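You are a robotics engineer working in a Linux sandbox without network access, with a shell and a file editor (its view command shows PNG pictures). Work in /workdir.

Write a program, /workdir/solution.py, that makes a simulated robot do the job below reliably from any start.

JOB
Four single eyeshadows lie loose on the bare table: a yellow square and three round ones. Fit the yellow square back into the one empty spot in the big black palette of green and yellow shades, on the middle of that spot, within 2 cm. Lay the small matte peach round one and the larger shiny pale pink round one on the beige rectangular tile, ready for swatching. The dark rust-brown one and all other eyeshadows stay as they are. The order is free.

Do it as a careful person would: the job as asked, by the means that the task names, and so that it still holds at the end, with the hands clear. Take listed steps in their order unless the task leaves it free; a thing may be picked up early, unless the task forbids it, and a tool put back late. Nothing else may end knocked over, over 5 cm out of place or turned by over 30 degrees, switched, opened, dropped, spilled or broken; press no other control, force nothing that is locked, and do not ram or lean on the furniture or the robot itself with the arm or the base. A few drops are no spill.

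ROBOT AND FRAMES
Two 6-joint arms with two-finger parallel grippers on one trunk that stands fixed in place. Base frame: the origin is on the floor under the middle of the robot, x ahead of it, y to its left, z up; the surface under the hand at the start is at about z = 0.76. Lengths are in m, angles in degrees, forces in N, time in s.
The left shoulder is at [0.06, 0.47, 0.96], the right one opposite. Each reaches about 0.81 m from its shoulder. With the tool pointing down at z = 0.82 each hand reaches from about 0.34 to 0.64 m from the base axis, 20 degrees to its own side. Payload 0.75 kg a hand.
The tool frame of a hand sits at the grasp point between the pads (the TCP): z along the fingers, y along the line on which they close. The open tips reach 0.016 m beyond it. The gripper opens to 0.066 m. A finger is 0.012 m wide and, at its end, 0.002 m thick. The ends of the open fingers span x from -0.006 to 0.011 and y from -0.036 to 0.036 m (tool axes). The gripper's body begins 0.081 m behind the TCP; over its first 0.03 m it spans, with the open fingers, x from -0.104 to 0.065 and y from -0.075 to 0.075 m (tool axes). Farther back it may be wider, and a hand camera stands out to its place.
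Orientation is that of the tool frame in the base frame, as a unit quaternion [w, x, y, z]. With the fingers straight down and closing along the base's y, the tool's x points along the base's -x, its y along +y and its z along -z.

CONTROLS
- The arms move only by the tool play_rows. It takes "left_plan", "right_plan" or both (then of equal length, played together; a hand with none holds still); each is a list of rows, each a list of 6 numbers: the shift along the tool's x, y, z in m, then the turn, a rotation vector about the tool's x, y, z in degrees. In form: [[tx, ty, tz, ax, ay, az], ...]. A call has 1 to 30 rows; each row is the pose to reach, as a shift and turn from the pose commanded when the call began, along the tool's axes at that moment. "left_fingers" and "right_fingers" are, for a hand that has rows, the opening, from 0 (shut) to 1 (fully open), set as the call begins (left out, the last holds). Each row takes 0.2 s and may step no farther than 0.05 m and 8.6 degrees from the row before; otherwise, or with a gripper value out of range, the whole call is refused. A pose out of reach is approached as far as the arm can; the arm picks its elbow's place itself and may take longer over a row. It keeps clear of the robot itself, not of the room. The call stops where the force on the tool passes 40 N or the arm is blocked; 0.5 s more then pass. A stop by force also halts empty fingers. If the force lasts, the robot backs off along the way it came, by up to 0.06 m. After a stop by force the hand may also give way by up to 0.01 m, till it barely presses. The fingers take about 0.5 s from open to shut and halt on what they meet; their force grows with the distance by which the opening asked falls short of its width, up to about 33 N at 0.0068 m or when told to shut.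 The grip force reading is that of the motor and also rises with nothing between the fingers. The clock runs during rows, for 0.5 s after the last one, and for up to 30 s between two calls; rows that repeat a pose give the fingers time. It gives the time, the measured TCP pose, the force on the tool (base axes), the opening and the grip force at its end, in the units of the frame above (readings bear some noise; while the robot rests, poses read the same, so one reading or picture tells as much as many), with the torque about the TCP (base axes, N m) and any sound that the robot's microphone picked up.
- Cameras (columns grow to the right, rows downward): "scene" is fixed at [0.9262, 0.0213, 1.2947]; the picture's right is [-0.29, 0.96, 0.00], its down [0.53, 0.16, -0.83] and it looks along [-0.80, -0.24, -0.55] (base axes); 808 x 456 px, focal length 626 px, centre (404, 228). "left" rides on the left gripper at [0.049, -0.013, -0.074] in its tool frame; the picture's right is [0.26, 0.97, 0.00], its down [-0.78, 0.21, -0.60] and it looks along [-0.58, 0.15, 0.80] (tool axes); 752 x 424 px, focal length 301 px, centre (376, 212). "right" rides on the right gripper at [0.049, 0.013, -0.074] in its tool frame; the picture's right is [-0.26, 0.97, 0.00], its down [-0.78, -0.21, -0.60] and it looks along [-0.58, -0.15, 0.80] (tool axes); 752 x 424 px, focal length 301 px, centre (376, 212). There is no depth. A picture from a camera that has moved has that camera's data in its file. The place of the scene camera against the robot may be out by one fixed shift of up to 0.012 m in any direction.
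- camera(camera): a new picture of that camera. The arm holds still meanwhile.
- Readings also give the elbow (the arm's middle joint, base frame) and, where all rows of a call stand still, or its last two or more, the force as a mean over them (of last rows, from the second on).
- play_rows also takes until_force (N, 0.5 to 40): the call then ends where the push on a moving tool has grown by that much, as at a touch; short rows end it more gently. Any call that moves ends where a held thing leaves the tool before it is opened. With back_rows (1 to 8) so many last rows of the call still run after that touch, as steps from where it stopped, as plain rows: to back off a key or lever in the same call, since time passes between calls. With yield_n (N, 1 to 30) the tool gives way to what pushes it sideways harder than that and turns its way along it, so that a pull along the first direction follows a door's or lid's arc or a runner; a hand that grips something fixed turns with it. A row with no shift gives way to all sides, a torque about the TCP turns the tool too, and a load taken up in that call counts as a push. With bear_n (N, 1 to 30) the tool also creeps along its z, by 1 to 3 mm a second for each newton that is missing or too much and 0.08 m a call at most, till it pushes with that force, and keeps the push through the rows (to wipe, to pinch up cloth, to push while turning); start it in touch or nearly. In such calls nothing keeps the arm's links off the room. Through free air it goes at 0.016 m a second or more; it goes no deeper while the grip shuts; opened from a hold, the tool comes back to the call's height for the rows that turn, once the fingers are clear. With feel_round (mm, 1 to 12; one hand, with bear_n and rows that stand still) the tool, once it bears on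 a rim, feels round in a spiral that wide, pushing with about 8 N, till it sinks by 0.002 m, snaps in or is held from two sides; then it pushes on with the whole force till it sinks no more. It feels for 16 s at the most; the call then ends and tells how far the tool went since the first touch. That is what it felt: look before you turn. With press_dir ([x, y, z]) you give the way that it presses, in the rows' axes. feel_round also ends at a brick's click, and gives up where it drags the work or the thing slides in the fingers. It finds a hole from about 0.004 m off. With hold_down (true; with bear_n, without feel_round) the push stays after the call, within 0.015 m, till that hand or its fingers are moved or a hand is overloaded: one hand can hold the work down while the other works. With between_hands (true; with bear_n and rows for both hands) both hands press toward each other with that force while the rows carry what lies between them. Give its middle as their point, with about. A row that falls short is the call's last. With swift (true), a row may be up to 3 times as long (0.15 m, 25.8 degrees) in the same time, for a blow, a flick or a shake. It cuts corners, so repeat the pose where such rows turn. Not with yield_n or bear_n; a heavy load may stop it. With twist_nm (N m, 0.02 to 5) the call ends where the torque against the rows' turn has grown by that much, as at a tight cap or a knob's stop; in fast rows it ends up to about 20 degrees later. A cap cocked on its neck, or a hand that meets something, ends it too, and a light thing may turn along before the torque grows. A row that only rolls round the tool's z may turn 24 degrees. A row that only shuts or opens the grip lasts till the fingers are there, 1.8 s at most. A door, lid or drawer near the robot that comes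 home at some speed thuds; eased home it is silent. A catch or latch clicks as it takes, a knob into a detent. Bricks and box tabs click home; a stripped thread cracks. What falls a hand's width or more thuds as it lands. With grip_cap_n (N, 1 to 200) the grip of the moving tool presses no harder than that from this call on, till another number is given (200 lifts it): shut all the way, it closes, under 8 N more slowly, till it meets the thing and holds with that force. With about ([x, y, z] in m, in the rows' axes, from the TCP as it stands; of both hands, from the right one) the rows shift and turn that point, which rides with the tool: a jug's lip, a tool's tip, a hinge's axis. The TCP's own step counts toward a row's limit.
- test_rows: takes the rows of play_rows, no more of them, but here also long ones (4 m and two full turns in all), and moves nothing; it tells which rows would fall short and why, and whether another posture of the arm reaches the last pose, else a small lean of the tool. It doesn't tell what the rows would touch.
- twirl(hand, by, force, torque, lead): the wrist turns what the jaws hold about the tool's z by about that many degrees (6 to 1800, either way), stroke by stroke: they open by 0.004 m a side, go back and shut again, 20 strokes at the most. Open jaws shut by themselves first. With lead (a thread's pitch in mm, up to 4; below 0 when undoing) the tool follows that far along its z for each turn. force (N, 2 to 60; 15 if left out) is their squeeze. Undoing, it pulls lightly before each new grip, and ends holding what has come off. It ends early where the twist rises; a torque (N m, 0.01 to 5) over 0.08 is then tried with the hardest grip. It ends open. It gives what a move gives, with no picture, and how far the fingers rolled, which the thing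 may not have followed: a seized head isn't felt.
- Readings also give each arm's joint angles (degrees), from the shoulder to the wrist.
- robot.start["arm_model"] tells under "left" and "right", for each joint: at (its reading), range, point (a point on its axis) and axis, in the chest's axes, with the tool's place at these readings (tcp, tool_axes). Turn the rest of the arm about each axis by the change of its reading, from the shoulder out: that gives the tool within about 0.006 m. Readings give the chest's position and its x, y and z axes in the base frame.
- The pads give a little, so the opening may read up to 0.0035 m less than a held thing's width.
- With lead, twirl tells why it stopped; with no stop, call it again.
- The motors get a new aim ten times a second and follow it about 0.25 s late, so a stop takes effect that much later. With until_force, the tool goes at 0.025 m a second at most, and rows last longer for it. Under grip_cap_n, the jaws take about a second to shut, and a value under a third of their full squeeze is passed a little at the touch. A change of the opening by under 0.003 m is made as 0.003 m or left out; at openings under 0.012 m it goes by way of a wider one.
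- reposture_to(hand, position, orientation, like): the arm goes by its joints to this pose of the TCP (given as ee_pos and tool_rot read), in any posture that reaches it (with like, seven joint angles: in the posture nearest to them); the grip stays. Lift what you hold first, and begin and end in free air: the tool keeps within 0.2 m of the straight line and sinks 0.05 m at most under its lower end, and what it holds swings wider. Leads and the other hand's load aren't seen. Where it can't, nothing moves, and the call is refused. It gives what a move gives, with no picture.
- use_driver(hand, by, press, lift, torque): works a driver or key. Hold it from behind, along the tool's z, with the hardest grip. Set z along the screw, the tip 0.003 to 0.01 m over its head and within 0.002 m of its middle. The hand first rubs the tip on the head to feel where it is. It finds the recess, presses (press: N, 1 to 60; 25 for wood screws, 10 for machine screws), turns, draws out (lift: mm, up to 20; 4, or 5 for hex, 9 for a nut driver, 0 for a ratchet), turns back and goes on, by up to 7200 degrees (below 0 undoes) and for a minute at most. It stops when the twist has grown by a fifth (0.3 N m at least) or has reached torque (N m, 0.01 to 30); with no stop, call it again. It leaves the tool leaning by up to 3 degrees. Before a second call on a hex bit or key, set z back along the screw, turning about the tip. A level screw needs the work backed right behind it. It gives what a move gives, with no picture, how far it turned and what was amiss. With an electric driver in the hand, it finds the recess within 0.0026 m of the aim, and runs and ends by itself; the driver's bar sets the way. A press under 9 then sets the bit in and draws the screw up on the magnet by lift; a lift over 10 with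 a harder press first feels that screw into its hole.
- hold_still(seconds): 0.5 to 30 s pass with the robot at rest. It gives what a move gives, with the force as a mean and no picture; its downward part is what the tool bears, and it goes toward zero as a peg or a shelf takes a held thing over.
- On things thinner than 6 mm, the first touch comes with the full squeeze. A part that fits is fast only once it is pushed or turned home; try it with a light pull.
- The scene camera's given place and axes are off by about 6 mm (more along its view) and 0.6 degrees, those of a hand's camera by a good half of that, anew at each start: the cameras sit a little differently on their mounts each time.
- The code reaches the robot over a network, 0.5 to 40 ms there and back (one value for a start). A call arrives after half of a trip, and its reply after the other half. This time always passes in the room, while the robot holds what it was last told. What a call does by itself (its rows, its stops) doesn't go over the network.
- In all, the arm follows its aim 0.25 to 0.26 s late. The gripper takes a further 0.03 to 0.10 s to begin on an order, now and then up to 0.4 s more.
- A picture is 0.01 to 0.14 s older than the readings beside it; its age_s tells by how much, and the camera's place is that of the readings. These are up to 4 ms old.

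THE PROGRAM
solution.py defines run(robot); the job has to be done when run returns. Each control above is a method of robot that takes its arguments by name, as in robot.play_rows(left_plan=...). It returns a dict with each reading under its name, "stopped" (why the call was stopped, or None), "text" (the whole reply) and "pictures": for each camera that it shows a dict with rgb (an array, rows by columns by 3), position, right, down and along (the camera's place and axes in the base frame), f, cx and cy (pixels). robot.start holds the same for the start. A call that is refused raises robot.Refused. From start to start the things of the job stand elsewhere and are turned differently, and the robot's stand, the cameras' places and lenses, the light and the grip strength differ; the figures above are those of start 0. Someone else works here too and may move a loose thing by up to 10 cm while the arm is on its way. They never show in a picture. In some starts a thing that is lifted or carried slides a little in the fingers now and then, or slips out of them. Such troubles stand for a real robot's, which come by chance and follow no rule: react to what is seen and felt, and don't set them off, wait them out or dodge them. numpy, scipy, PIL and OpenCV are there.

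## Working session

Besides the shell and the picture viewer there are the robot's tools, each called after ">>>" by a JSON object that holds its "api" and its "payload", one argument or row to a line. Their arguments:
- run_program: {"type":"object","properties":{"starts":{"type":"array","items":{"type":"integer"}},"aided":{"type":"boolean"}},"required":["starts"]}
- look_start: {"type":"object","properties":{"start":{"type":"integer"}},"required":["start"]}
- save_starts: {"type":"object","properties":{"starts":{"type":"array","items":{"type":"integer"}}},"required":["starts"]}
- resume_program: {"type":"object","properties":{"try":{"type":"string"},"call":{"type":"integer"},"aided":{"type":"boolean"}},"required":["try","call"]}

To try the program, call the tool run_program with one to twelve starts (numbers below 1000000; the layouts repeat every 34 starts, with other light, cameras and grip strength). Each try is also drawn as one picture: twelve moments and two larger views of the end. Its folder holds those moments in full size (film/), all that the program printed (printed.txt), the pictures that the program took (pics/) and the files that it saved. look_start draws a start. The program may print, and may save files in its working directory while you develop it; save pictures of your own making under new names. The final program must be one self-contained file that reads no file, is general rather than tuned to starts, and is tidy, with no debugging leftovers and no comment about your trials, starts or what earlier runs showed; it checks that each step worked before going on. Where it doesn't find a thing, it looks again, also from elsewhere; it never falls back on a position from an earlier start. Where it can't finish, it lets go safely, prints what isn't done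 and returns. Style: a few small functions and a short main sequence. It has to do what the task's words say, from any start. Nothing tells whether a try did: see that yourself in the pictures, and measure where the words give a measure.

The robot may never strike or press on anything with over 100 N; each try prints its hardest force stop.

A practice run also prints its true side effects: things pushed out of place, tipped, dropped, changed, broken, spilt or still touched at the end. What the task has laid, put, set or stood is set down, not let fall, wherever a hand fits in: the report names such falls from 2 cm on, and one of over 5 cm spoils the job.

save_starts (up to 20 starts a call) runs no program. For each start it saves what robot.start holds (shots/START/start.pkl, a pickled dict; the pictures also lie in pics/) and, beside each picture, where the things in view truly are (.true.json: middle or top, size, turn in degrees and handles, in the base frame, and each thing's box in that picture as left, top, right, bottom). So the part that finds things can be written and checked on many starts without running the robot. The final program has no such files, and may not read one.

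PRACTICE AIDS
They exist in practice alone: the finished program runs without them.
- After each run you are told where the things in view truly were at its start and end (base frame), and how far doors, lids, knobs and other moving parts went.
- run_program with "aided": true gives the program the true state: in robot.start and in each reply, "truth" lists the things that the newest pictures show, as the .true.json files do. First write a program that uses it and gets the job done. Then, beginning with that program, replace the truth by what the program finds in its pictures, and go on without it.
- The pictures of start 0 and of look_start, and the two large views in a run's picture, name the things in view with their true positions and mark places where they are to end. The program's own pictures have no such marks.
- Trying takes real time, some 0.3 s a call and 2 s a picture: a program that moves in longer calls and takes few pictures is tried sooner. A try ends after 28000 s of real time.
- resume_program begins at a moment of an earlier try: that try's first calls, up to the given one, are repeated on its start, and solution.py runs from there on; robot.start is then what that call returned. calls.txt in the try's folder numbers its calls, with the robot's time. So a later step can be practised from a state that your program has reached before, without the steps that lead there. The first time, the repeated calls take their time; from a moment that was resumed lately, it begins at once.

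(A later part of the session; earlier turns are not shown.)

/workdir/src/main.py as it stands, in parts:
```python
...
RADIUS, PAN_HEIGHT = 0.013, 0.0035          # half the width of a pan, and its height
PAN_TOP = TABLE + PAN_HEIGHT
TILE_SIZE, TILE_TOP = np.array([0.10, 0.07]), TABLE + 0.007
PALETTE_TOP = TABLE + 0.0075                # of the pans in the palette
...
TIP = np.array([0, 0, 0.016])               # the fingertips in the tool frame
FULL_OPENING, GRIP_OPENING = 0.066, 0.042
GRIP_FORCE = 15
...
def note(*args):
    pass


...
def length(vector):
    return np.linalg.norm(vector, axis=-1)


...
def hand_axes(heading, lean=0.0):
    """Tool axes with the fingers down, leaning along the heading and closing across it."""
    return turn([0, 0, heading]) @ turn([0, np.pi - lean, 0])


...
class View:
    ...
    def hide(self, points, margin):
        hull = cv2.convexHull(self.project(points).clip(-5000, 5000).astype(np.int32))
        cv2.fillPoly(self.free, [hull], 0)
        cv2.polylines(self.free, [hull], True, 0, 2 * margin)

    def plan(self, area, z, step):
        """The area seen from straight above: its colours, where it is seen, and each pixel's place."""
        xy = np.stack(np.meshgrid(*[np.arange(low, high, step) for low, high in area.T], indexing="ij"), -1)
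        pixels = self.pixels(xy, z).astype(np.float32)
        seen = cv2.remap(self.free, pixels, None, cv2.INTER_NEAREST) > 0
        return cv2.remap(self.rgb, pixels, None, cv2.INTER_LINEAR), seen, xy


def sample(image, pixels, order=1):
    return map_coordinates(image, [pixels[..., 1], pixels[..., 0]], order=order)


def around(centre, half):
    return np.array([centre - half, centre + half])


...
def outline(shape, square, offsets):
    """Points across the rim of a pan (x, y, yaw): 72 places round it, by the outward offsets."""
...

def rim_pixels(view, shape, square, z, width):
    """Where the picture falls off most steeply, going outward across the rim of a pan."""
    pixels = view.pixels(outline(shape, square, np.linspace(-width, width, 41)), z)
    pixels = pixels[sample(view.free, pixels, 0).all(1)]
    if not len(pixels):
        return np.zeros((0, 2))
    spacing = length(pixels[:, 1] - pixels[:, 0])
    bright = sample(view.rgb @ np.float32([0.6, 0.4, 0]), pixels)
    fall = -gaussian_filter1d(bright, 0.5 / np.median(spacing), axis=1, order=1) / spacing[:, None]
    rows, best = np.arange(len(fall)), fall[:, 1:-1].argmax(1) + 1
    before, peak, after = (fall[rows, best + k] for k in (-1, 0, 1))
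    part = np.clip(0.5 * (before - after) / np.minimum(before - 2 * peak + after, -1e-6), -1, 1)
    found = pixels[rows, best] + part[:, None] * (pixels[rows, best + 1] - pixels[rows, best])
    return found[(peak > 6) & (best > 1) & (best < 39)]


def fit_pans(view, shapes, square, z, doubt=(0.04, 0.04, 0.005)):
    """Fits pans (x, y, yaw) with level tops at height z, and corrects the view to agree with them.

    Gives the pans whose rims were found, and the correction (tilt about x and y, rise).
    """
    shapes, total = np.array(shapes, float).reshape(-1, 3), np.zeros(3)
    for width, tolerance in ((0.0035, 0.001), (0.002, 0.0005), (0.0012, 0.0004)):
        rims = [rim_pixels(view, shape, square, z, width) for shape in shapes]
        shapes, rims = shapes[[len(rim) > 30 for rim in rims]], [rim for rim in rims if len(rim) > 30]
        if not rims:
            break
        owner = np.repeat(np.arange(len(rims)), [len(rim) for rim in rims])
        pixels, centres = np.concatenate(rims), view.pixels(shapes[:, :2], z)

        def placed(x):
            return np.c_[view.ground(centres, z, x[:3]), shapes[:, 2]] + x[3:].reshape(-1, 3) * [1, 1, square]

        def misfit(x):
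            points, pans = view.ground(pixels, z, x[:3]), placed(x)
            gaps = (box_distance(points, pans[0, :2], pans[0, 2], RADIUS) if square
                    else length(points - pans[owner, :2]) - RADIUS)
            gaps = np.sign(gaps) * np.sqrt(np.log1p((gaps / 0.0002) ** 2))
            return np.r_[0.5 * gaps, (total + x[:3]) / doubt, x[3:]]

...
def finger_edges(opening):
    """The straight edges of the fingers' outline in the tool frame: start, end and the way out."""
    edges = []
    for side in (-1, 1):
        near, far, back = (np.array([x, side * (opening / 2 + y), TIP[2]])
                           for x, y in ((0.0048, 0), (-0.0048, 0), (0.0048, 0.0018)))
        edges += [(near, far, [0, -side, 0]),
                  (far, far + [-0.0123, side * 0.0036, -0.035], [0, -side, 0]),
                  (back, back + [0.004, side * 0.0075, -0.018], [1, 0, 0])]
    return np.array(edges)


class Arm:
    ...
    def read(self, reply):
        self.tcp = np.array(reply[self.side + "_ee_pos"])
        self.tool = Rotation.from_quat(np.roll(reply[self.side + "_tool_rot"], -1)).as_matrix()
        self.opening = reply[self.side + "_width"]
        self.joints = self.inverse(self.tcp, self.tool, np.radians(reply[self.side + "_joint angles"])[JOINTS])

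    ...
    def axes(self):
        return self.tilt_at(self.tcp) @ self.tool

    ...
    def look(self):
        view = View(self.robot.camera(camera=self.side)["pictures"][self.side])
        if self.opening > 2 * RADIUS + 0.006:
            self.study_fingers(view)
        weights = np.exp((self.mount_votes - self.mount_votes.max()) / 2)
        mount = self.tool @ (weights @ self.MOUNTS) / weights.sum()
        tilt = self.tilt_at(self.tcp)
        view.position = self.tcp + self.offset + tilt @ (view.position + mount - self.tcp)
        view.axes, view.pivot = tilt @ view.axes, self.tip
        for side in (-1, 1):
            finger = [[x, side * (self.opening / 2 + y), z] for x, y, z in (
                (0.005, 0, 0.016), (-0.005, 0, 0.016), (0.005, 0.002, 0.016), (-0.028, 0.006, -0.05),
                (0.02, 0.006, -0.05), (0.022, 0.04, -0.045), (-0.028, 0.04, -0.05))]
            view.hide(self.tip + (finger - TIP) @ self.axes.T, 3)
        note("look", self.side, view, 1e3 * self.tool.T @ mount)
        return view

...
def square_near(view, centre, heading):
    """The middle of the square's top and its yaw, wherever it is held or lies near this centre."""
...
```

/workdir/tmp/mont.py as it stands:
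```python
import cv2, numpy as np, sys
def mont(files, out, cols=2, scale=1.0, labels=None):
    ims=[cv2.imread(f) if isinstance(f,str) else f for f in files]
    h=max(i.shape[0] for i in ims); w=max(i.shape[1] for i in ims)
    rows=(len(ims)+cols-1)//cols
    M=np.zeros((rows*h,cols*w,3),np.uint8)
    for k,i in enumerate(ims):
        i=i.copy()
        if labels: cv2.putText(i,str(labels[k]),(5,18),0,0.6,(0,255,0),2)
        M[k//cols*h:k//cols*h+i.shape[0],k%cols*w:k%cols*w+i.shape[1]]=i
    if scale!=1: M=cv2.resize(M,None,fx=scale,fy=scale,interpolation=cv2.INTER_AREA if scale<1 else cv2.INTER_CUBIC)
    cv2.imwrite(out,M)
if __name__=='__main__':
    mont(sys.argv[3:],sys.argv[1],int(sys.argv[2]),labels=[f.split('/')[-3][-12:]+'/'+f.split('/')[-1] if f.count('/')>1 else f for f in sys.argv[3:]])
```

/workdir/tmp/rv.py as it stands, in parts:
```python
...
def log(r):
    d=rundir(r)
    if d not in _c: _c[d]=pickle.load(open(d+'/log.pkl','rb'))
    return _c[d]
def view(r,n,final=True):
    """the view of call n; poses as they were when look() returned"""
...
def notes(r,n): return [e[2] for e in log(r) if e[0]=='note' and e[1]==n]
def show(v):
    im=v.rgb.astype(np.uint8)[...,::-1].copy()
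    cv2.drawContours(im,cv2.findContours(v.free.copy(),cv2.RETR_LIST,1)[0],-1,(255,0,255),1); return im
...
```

View /workdir/tmp/a.png

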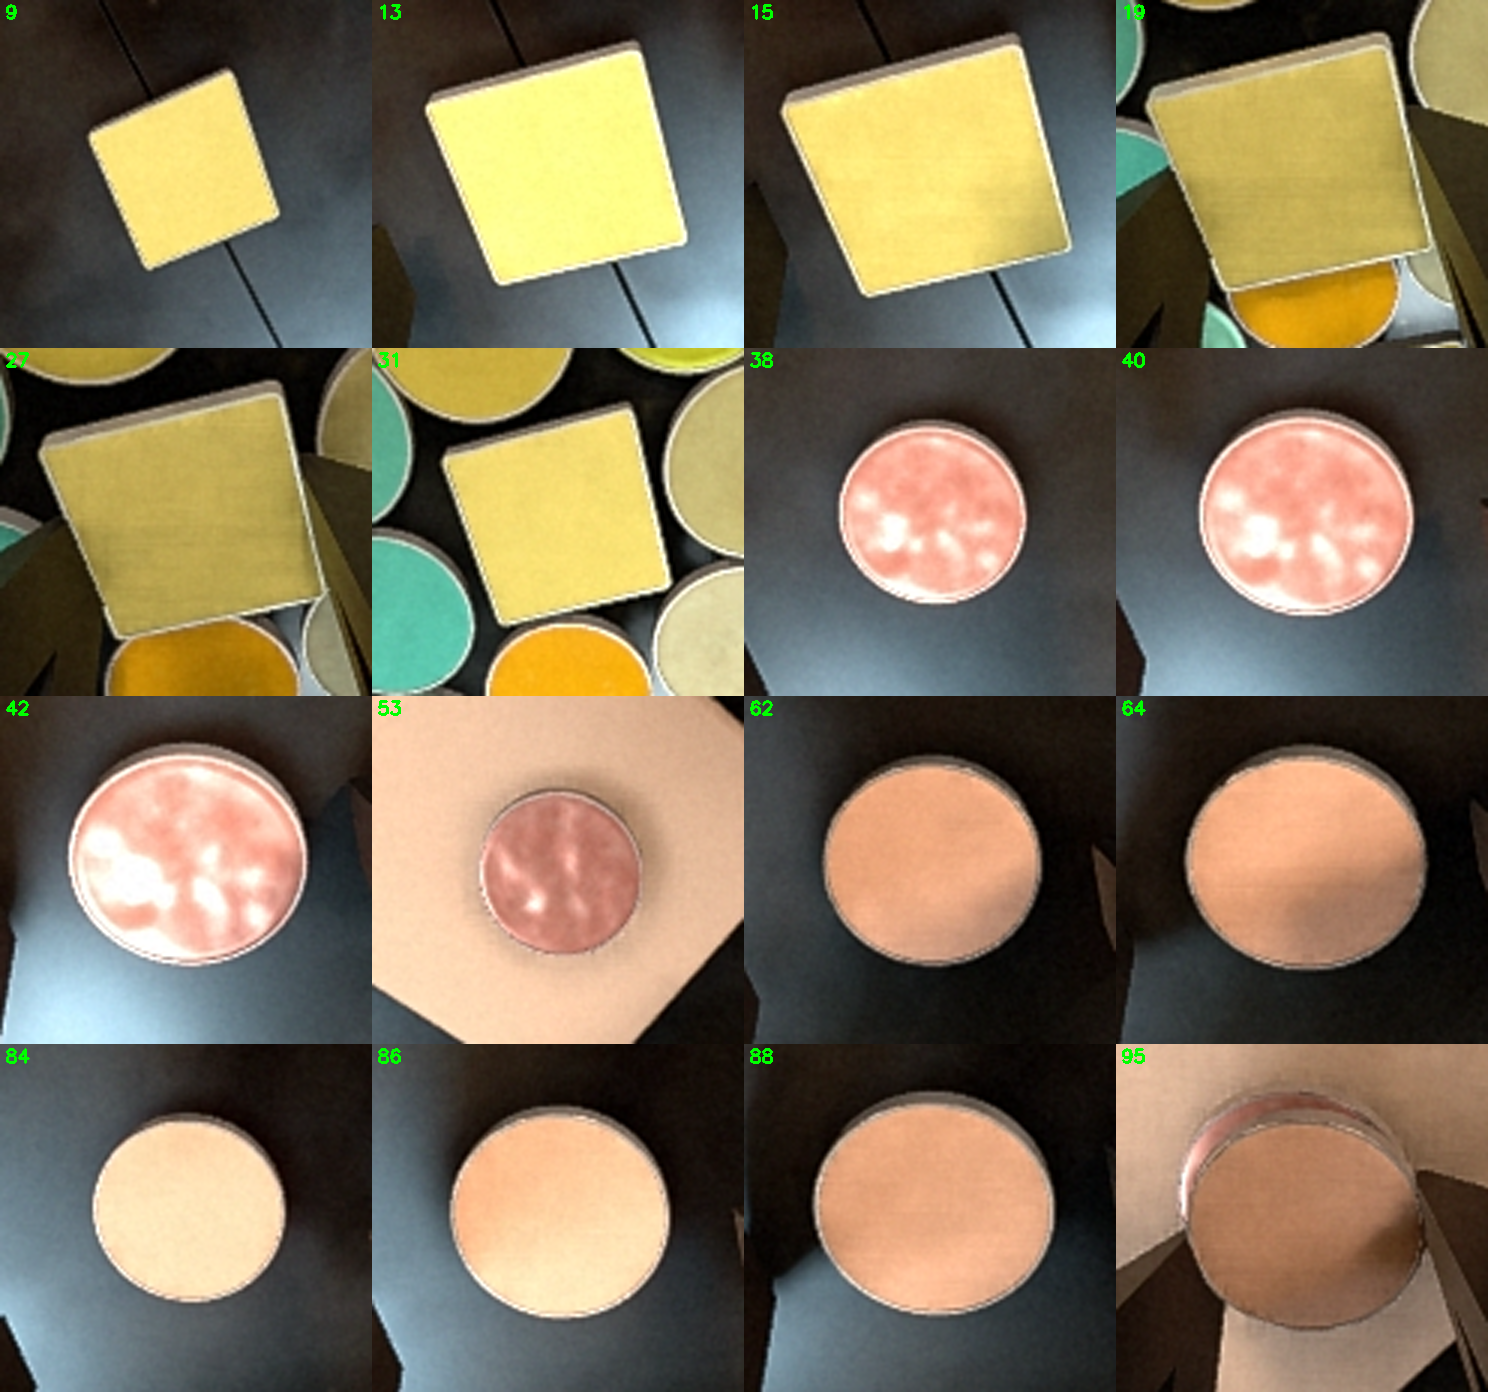

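```bash
cd /workdir && python - <<'E'
s=open('src/main.py').read()
def between(a,b,new):
    global s
    i=s.index(a); j=s.index(b,i) if b else len(s); s=s[:i]+new+s[j:]
between('def rim_pixels','def fit_pans','''def rim_pixels(view, shape, square, z, width):
    """Where the picture falls off most steeply across the rim of a pan, its visible wall allowed for."""
    points = outline(shape, square, np.linspace(-width, width, 41))
    points = points[sample(view.free, view.pixels(points, z), 0).all(1)]
    if not len(points):
        return np.zeros((0, 2))
    pixels, image = view.pixels(points, z), view.rgb @ np.float32([0.6, 0.4, 0])
    spacing = length(pixels[:, 1] - pixels[:, 0])
    top, foot = (-gaussian_filter1d(sample(image, across), 0.5 / np.median(spacing), order=1) / spacing[:, None]
                 for across in (pixels, view.pixels(points, z - PAN_HEIGHT)))
    wall = np.sum((view.position[:2] - points[:, 20]) * (points[:, 1] - points[:, 0]), -1) > 0
    rows, near = np.arange(len(top)), (top + 0.7 * wall[:, None] * foot)[:, 3:-3].argmax(1) + 3
    best = near - 2 + top[rows[:, None], near[:, None] + np.arange(-2, 3)].argmax(1)
    before, peak, after = (top[rows, best + k] for k in (-1, 0, 1))
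    part = np.clip(0.5 * (before - after) / np.minimum(before - 2 * peak + after, -1e-6), -1, 1)
    found = pixels[rows, best] + part[:, None] * (pixels[rows, best + 1] - pixels[rows, best])
    return found[(peak > 5) & (best > 1) & (best < 39)]


def trace(view, area, z, square):
    """Poses (x, y, yaw) at which the picture's edges follow the outline of a pan, the best first."""
    rgb, seen, xy = view.plan(area, z, 0.0005)
    smooth = cv2.GaussianBlur(np.log(rgb + 20), (0, 0), 1.0)
    slopes = cv2.Sobel(smooth, -1, 0, 1) + 1j * cv2.Sobel(smooth, -1, 1, 0)
    edges = seen * (slopes ** 2).sum(-1) / ((np.abs(slopes) ** 2).sum(-1) + 0.02)
    yaws, scores = np.radians(np.arange(0, 90 if square else 1, 4)), []
    for yaw in yaws:
        points = outline(np.array([0, 0, yaw]), square, np.linspace(-0.0005, 0.0005, 3))
        kernel = np.zeros((81, 81), complex)
        ways = ((points[:, 2:] - points[:, :1]) @ [1000, 1000j]) ** 2
        np.add.at(kernel, tuple(np.rint(points / 0.0005 + 40).astype(int).T), ways.T / 216)
        scores.append(sum(cv2.filter2D(part(edges).copy(), -1, part(kernel).copy()) for part in (np.real, np.imag)))
    score, yaw = np.max(scores, 0), yaws[np.argmax(scores, 0)]
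    peaks = (score == cv2.dilate(score, np.ones((25, 25)))) & (score > 0.45)
    note("trace", np.sort(score[(score == cv2.dilate(score, np.ones((25, 25))))])[::-1][:5])
    return np.c_[xy[peaks], yaw[peaks]][np.argsort(-score[peaks])]


''')
between('        for side in (-1, 1):\n            finger','        note("look"','''        for part in FINGER_PARTS:
            for side in (-1, 1):
                view.hide(self.tip + (part + [0, self.opening / 2, 0]) * [1, side, 1] @ self.axes.T, 2)
''')
s=s.replace("FULL_OPENING, GRIP","""FINGER_PARTS = [                            # blade and root of a finger, from its tip
    np.array([[5, 0, 0], [-5, 0, 0], [5, 2, 0], [14.5, 19, -41], [-30, 7, -70]]) / 1000,
    np.array([[13.5, 18, -38], [13.5, 200, -38], [-100, 200, -60], [-30, 7, -70]]) / 1000]
FULL_OPENING, GRIP""")
open('src/main.py','w').write(s)
E
cat > tmp/t5.py <<'E'
from rv import *
import time
def nt(*a):
    if a[0]=='trace': print('   ',a[1])
main.note=nt
r='005_start2'
for n in [9,11,13,15,36,38,40,42,58,60,62,64,82,84,86,88]:
    v=view(r,n); N=notes(r,n); m=next(x for x in N if x[0]=='measure')
    t0=time.time(); print(n,'old',m[2],m[3],'new',*fit_pans(v,m[1],n<20,PAN_TOP),'%.2f'%(time.time()-t0))
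for n in [19,21,23,25,27]:
    v=view(r,n); N=notes(r,n); v.free[:]=1
    for part in FINGER_PARTS:
        for side in(-1,1): v.hide(v.pivot+(part+[0,.0125,0])*[1,side,1]@hand_axes(np.radians(8.5)).T,2)
    top,yaw=square_near(v,v.pivot+[0,0,.0035],np.radians(8)); print(n,1e3*(top-v.pivot),np.degrees(yaw))
    print(trace(v,around(v.pivot[:2],.035),v.pivot[2]+.0035,True))
im=show(v)
for n,z,sq in((31,PALETTE_TOP,True),(53,TILE_TOP+.0035,False),(77,TILE_TOP+.0035,False),(15,PAN_TOP,True),(95,TILE_TOP+.0035,False)):
    v=view(r,n); t0=time.time();print(n,trace(v,around(v.pivot[:2],.08),z,sq),time.time()-t0)
v=view(r,53); v.free[:]=1
for part in FINGER_PARTS:
    for side in(-1,1): v.hide(v.pivot+(part+[0,.033,0])*[1,side,1]@hand_axes(np.radians(53.87)).T,2)
mont([im,show(v)],'/workdir/tmp/a.png',2)
E
cd tmp; python t5.py
```

```text
9 old [[ 0.3903 -0.2342  0.0132]] [0.005  0.0005 0.001 ] new [[ 0.3905 -0.2343  0.0125]] [ 0.0047 -0.0012  0.0011] 0.02
11 old [[ 0.3925 -0.2338  0.0154]] [-0.0033 -0.0059  0.0007] new [[ 0.3925 -0.2338  0.0153]] [-0.0033 -0.0062  0.0007] 0.02
13 old [[ 0.392  -0.2343  0.0167]] [-0.0022  0.0069  0.0001] new [[ 0.3921 -0.2343  0.0139]] [-0.0018  0.0004  0.0001] 0.02
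15 old [[ 0.3915 -0.2343  0.0306]] [-0.0337  0.0525 -0.0009] new [[ 0.3924 -0.2345  0.0161]] [ 0.0009 -0.0051  0.0002] 0.02
36 old [[ 0.2746 -0.2871  0.0977]] [-0.0069  0.0016 -0.0007] new [[ 0.2746 -0.2871  0.0977]] [-0.0065  0.0007 -0.0007] 0.02
38 old [[ 0.2776 -0.2864  0.0977]] [ 0.0067 -0.0119  0.0007] new [[ 0.2776 -0.2864  0.0977]] [ 0.0066 -0.0119  0.0007] 0.02
40 old [[ 0.277  -0.2871  0.0977]] [-0.0013  0.0003  0.0006] new [[ 0.2771 -0.2871  0.0977]] [-0.0019 -0.0016  0.0006] 0.02
42 old [[ 0.277  -0.2869  0.0977]] [-0.0065  0.0015  0.0007] new [[ 0.277  -0.2869  0.0977]] [-0.0078  0.001   0.0007] 0.02
58 old [[ 0.2832 -0.0818 -0.0651]] [-0.0036 -0.0015  0.0004] new [[ 0.2831 -0.0816 -0.0651]] [-0.0022  0.0002  0.0005] 0.02
60 old [[ 0.2846 -0.0816 -0.0651]] [ 0.0059 -0.0088 -0.0001] new [[ 0.2847 -0.0815 -0.0651]] [ 0.0083 -0.0067  0.0001] 0.02
62 old [[ 0.2842 -0.0825 -0.0651]] [-0.0047  0.0129  0.0002] new [[ 0.2842 -0.0824 -0.0651]] [-0.0034  0.0114  0.0003] 0.02
64 old [[ 0.2843 -0.0825 -0.0651]] [0.0069 0.0017 0.0001] new [[ 0.2843 -0.0824 -0.0651]] [ 0.0056 -0.0011  0.0002] 0.02
82 old [[ 0.4231 -0.1077 -0.7854]] [ 0.0056  0.0124 -0.0009] new [[ 0.4233 -0.1078 -0.7854]] [ 0.0032  0.0106 -0.0007] 0.02
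84 old [[ 0.4256 -0.1084 -0.7854]] [ 0.     -0.014   0.0003] new [[ 0.4256 -0.1084 -0.7854]] [ 0.0001 -0.014   0.0003] 0.02
86 old [[ 0.4249 -0.109  -0.7854]] [0.0038 0.0207 0.    ] new [[ 0.4253 -0.109  -0.7854]] [-0.0013 -0.001   0.0002] 0.02
88 old [[ 0.4257 -0.1088 -0.7854]] [-0.0008 -0.0169  0.0007] new [[ 0.4258 -0.1088 -0.7854]] [-0.008  -0.0262  0.0009] 0.03
19 [-2.8284 -0.3624  4.5502] 7.293071781758674
    [0.6026 0.5291 0.4755 0.4549 0.4042]
[[ 0.532  -0.2907  0.1396]
 [ 0.5695 -0.2877  0.    ]
 [ 0.511  -0.3167  0.4887]
 [ 0.4995 -0.2612  1.3963]]
21 [-1.3792  0.0182  3.6372] 7.600359487790034
    [0.6887 0.6113 0.5775 0.5607 0.5395]
[[ 0.5013 -0.2725  0.    ]
 [ 0.5343 -0.2915  0.0698]
 [ 0.5608 -0.2885  0.2793]
 [ 0.5083 -0.2955  0.1396]
 [ 0.5013 -0.296   0.    ]
 [ 0.5183 -0.321   0.0698]]
23 [-1.3541 -0.0882  3.4503] 8.157310284644907
    [0.64   0.5845 0.5145 0.503  0.4879]
[[ 0.5357 -0.2926  0.0698]
 [ 0.5097 -0.2956  0.1396]
 [ 0.5632 -0.2906  0.1396]
 [ 0.5182 -0.3211  0.1396]
 [ 0.5037 -0.2731  0.    ]]
25 [-1.4668 -0.0454  3.5613] 7.701986022600434
    [0.6307 0.6079 0.5819 0.5613 0.5158]
[[ 0.5354 -0.293   0.0698]
 [ 0.5029 -0.271   0.    ]
 [ 0.5099 -0.2955  0.1396]
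 [ 0.5629 -0.2905  0.2094]
 [ 0.5194 -0.3205  0.1396]]
27 [-1.1629 -0.4168  3.2606] 7.781494840592814
    [0.6926 0.6628 0.5615 0.5125 0.5089]
[[ 0.5018 -0.2713  0.    ]
 [ 0.5343 -0.2933  0.0698]
 [ 0.5088 -0.2963  0.1396]
 [ 0.5188 -0.3213  0.1396]
 [ 0.5603 -0.2898  0.0698]]
    [0.9929 0.9351 0.8476 0.794  0.6827]
31 [[ 0.5343 -0.2916  0.1396]
 [ 0.5133 -0.3491  0.1396]
 [ 0.5883 -0.2841  0.0698]
 [ 0.5828 -0.2586  0.0698]
 [ 0.5093 -0.2971  0.0698]
 [ 0.5283 -0.2651  0.2793]
 [ 0.5713 -0.3176  0.1396]
 [ 0.5628 -0.2946  0.4887]
 [ 0.6078 -0.2566  0.    ]
 [ 0.5458 -0.3186  1.4661]
 [ 0.5213 -0.3216  0.2094]
 [ 0.5968 -0.3091  0.1396]
 [ 0.5093 -0.3241  0.1396]
 [ 0.5393 -0.3461  0.1396]
 [ 0.6143 -0.2826  1.5359]
 [ 0.6133 -0.3371  0.    ]
 [ 0.5048 -0.2711  1.5359]
 [ 0.5943 -0.3346  1.3265]
 [ 0.5563 -0.2681  0.4887]
 [ 0.5073 -0.2456  0.2793]
 [ 0.5458 -0.3721  0.2094]
 [ 0.5318 -0.2366  1.5359]] 0.22058439254760742
    [0.7238 0.3612 0.358  0.2868 0.2851]
53 [[ 0.3814 -0.0232  0.    ]] 0.02195143699645996
    [0.9593 0.4111 0.3864 0.3628 0.3619]
77 [[ 0.4242 -0.1088  0.    ]] 0.02229022979736328
    [0.9871 0.4756 0.4606 0.4504 0.4351]
15 [[ 0.3918 -0.2346  0.    ]
 [ 0.3453 -0.2866  1.3265]
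 [ 0.3698 -0.2141  1.0472]
 [ 0.3743 -0.1991  0.    ]] 0.2159421443939209
    [0.607  0.3037 0.2995 0.299  0.2903]
95 [[ 0.3782 -0.0102  0.    ]] 0.019741296768188477
```

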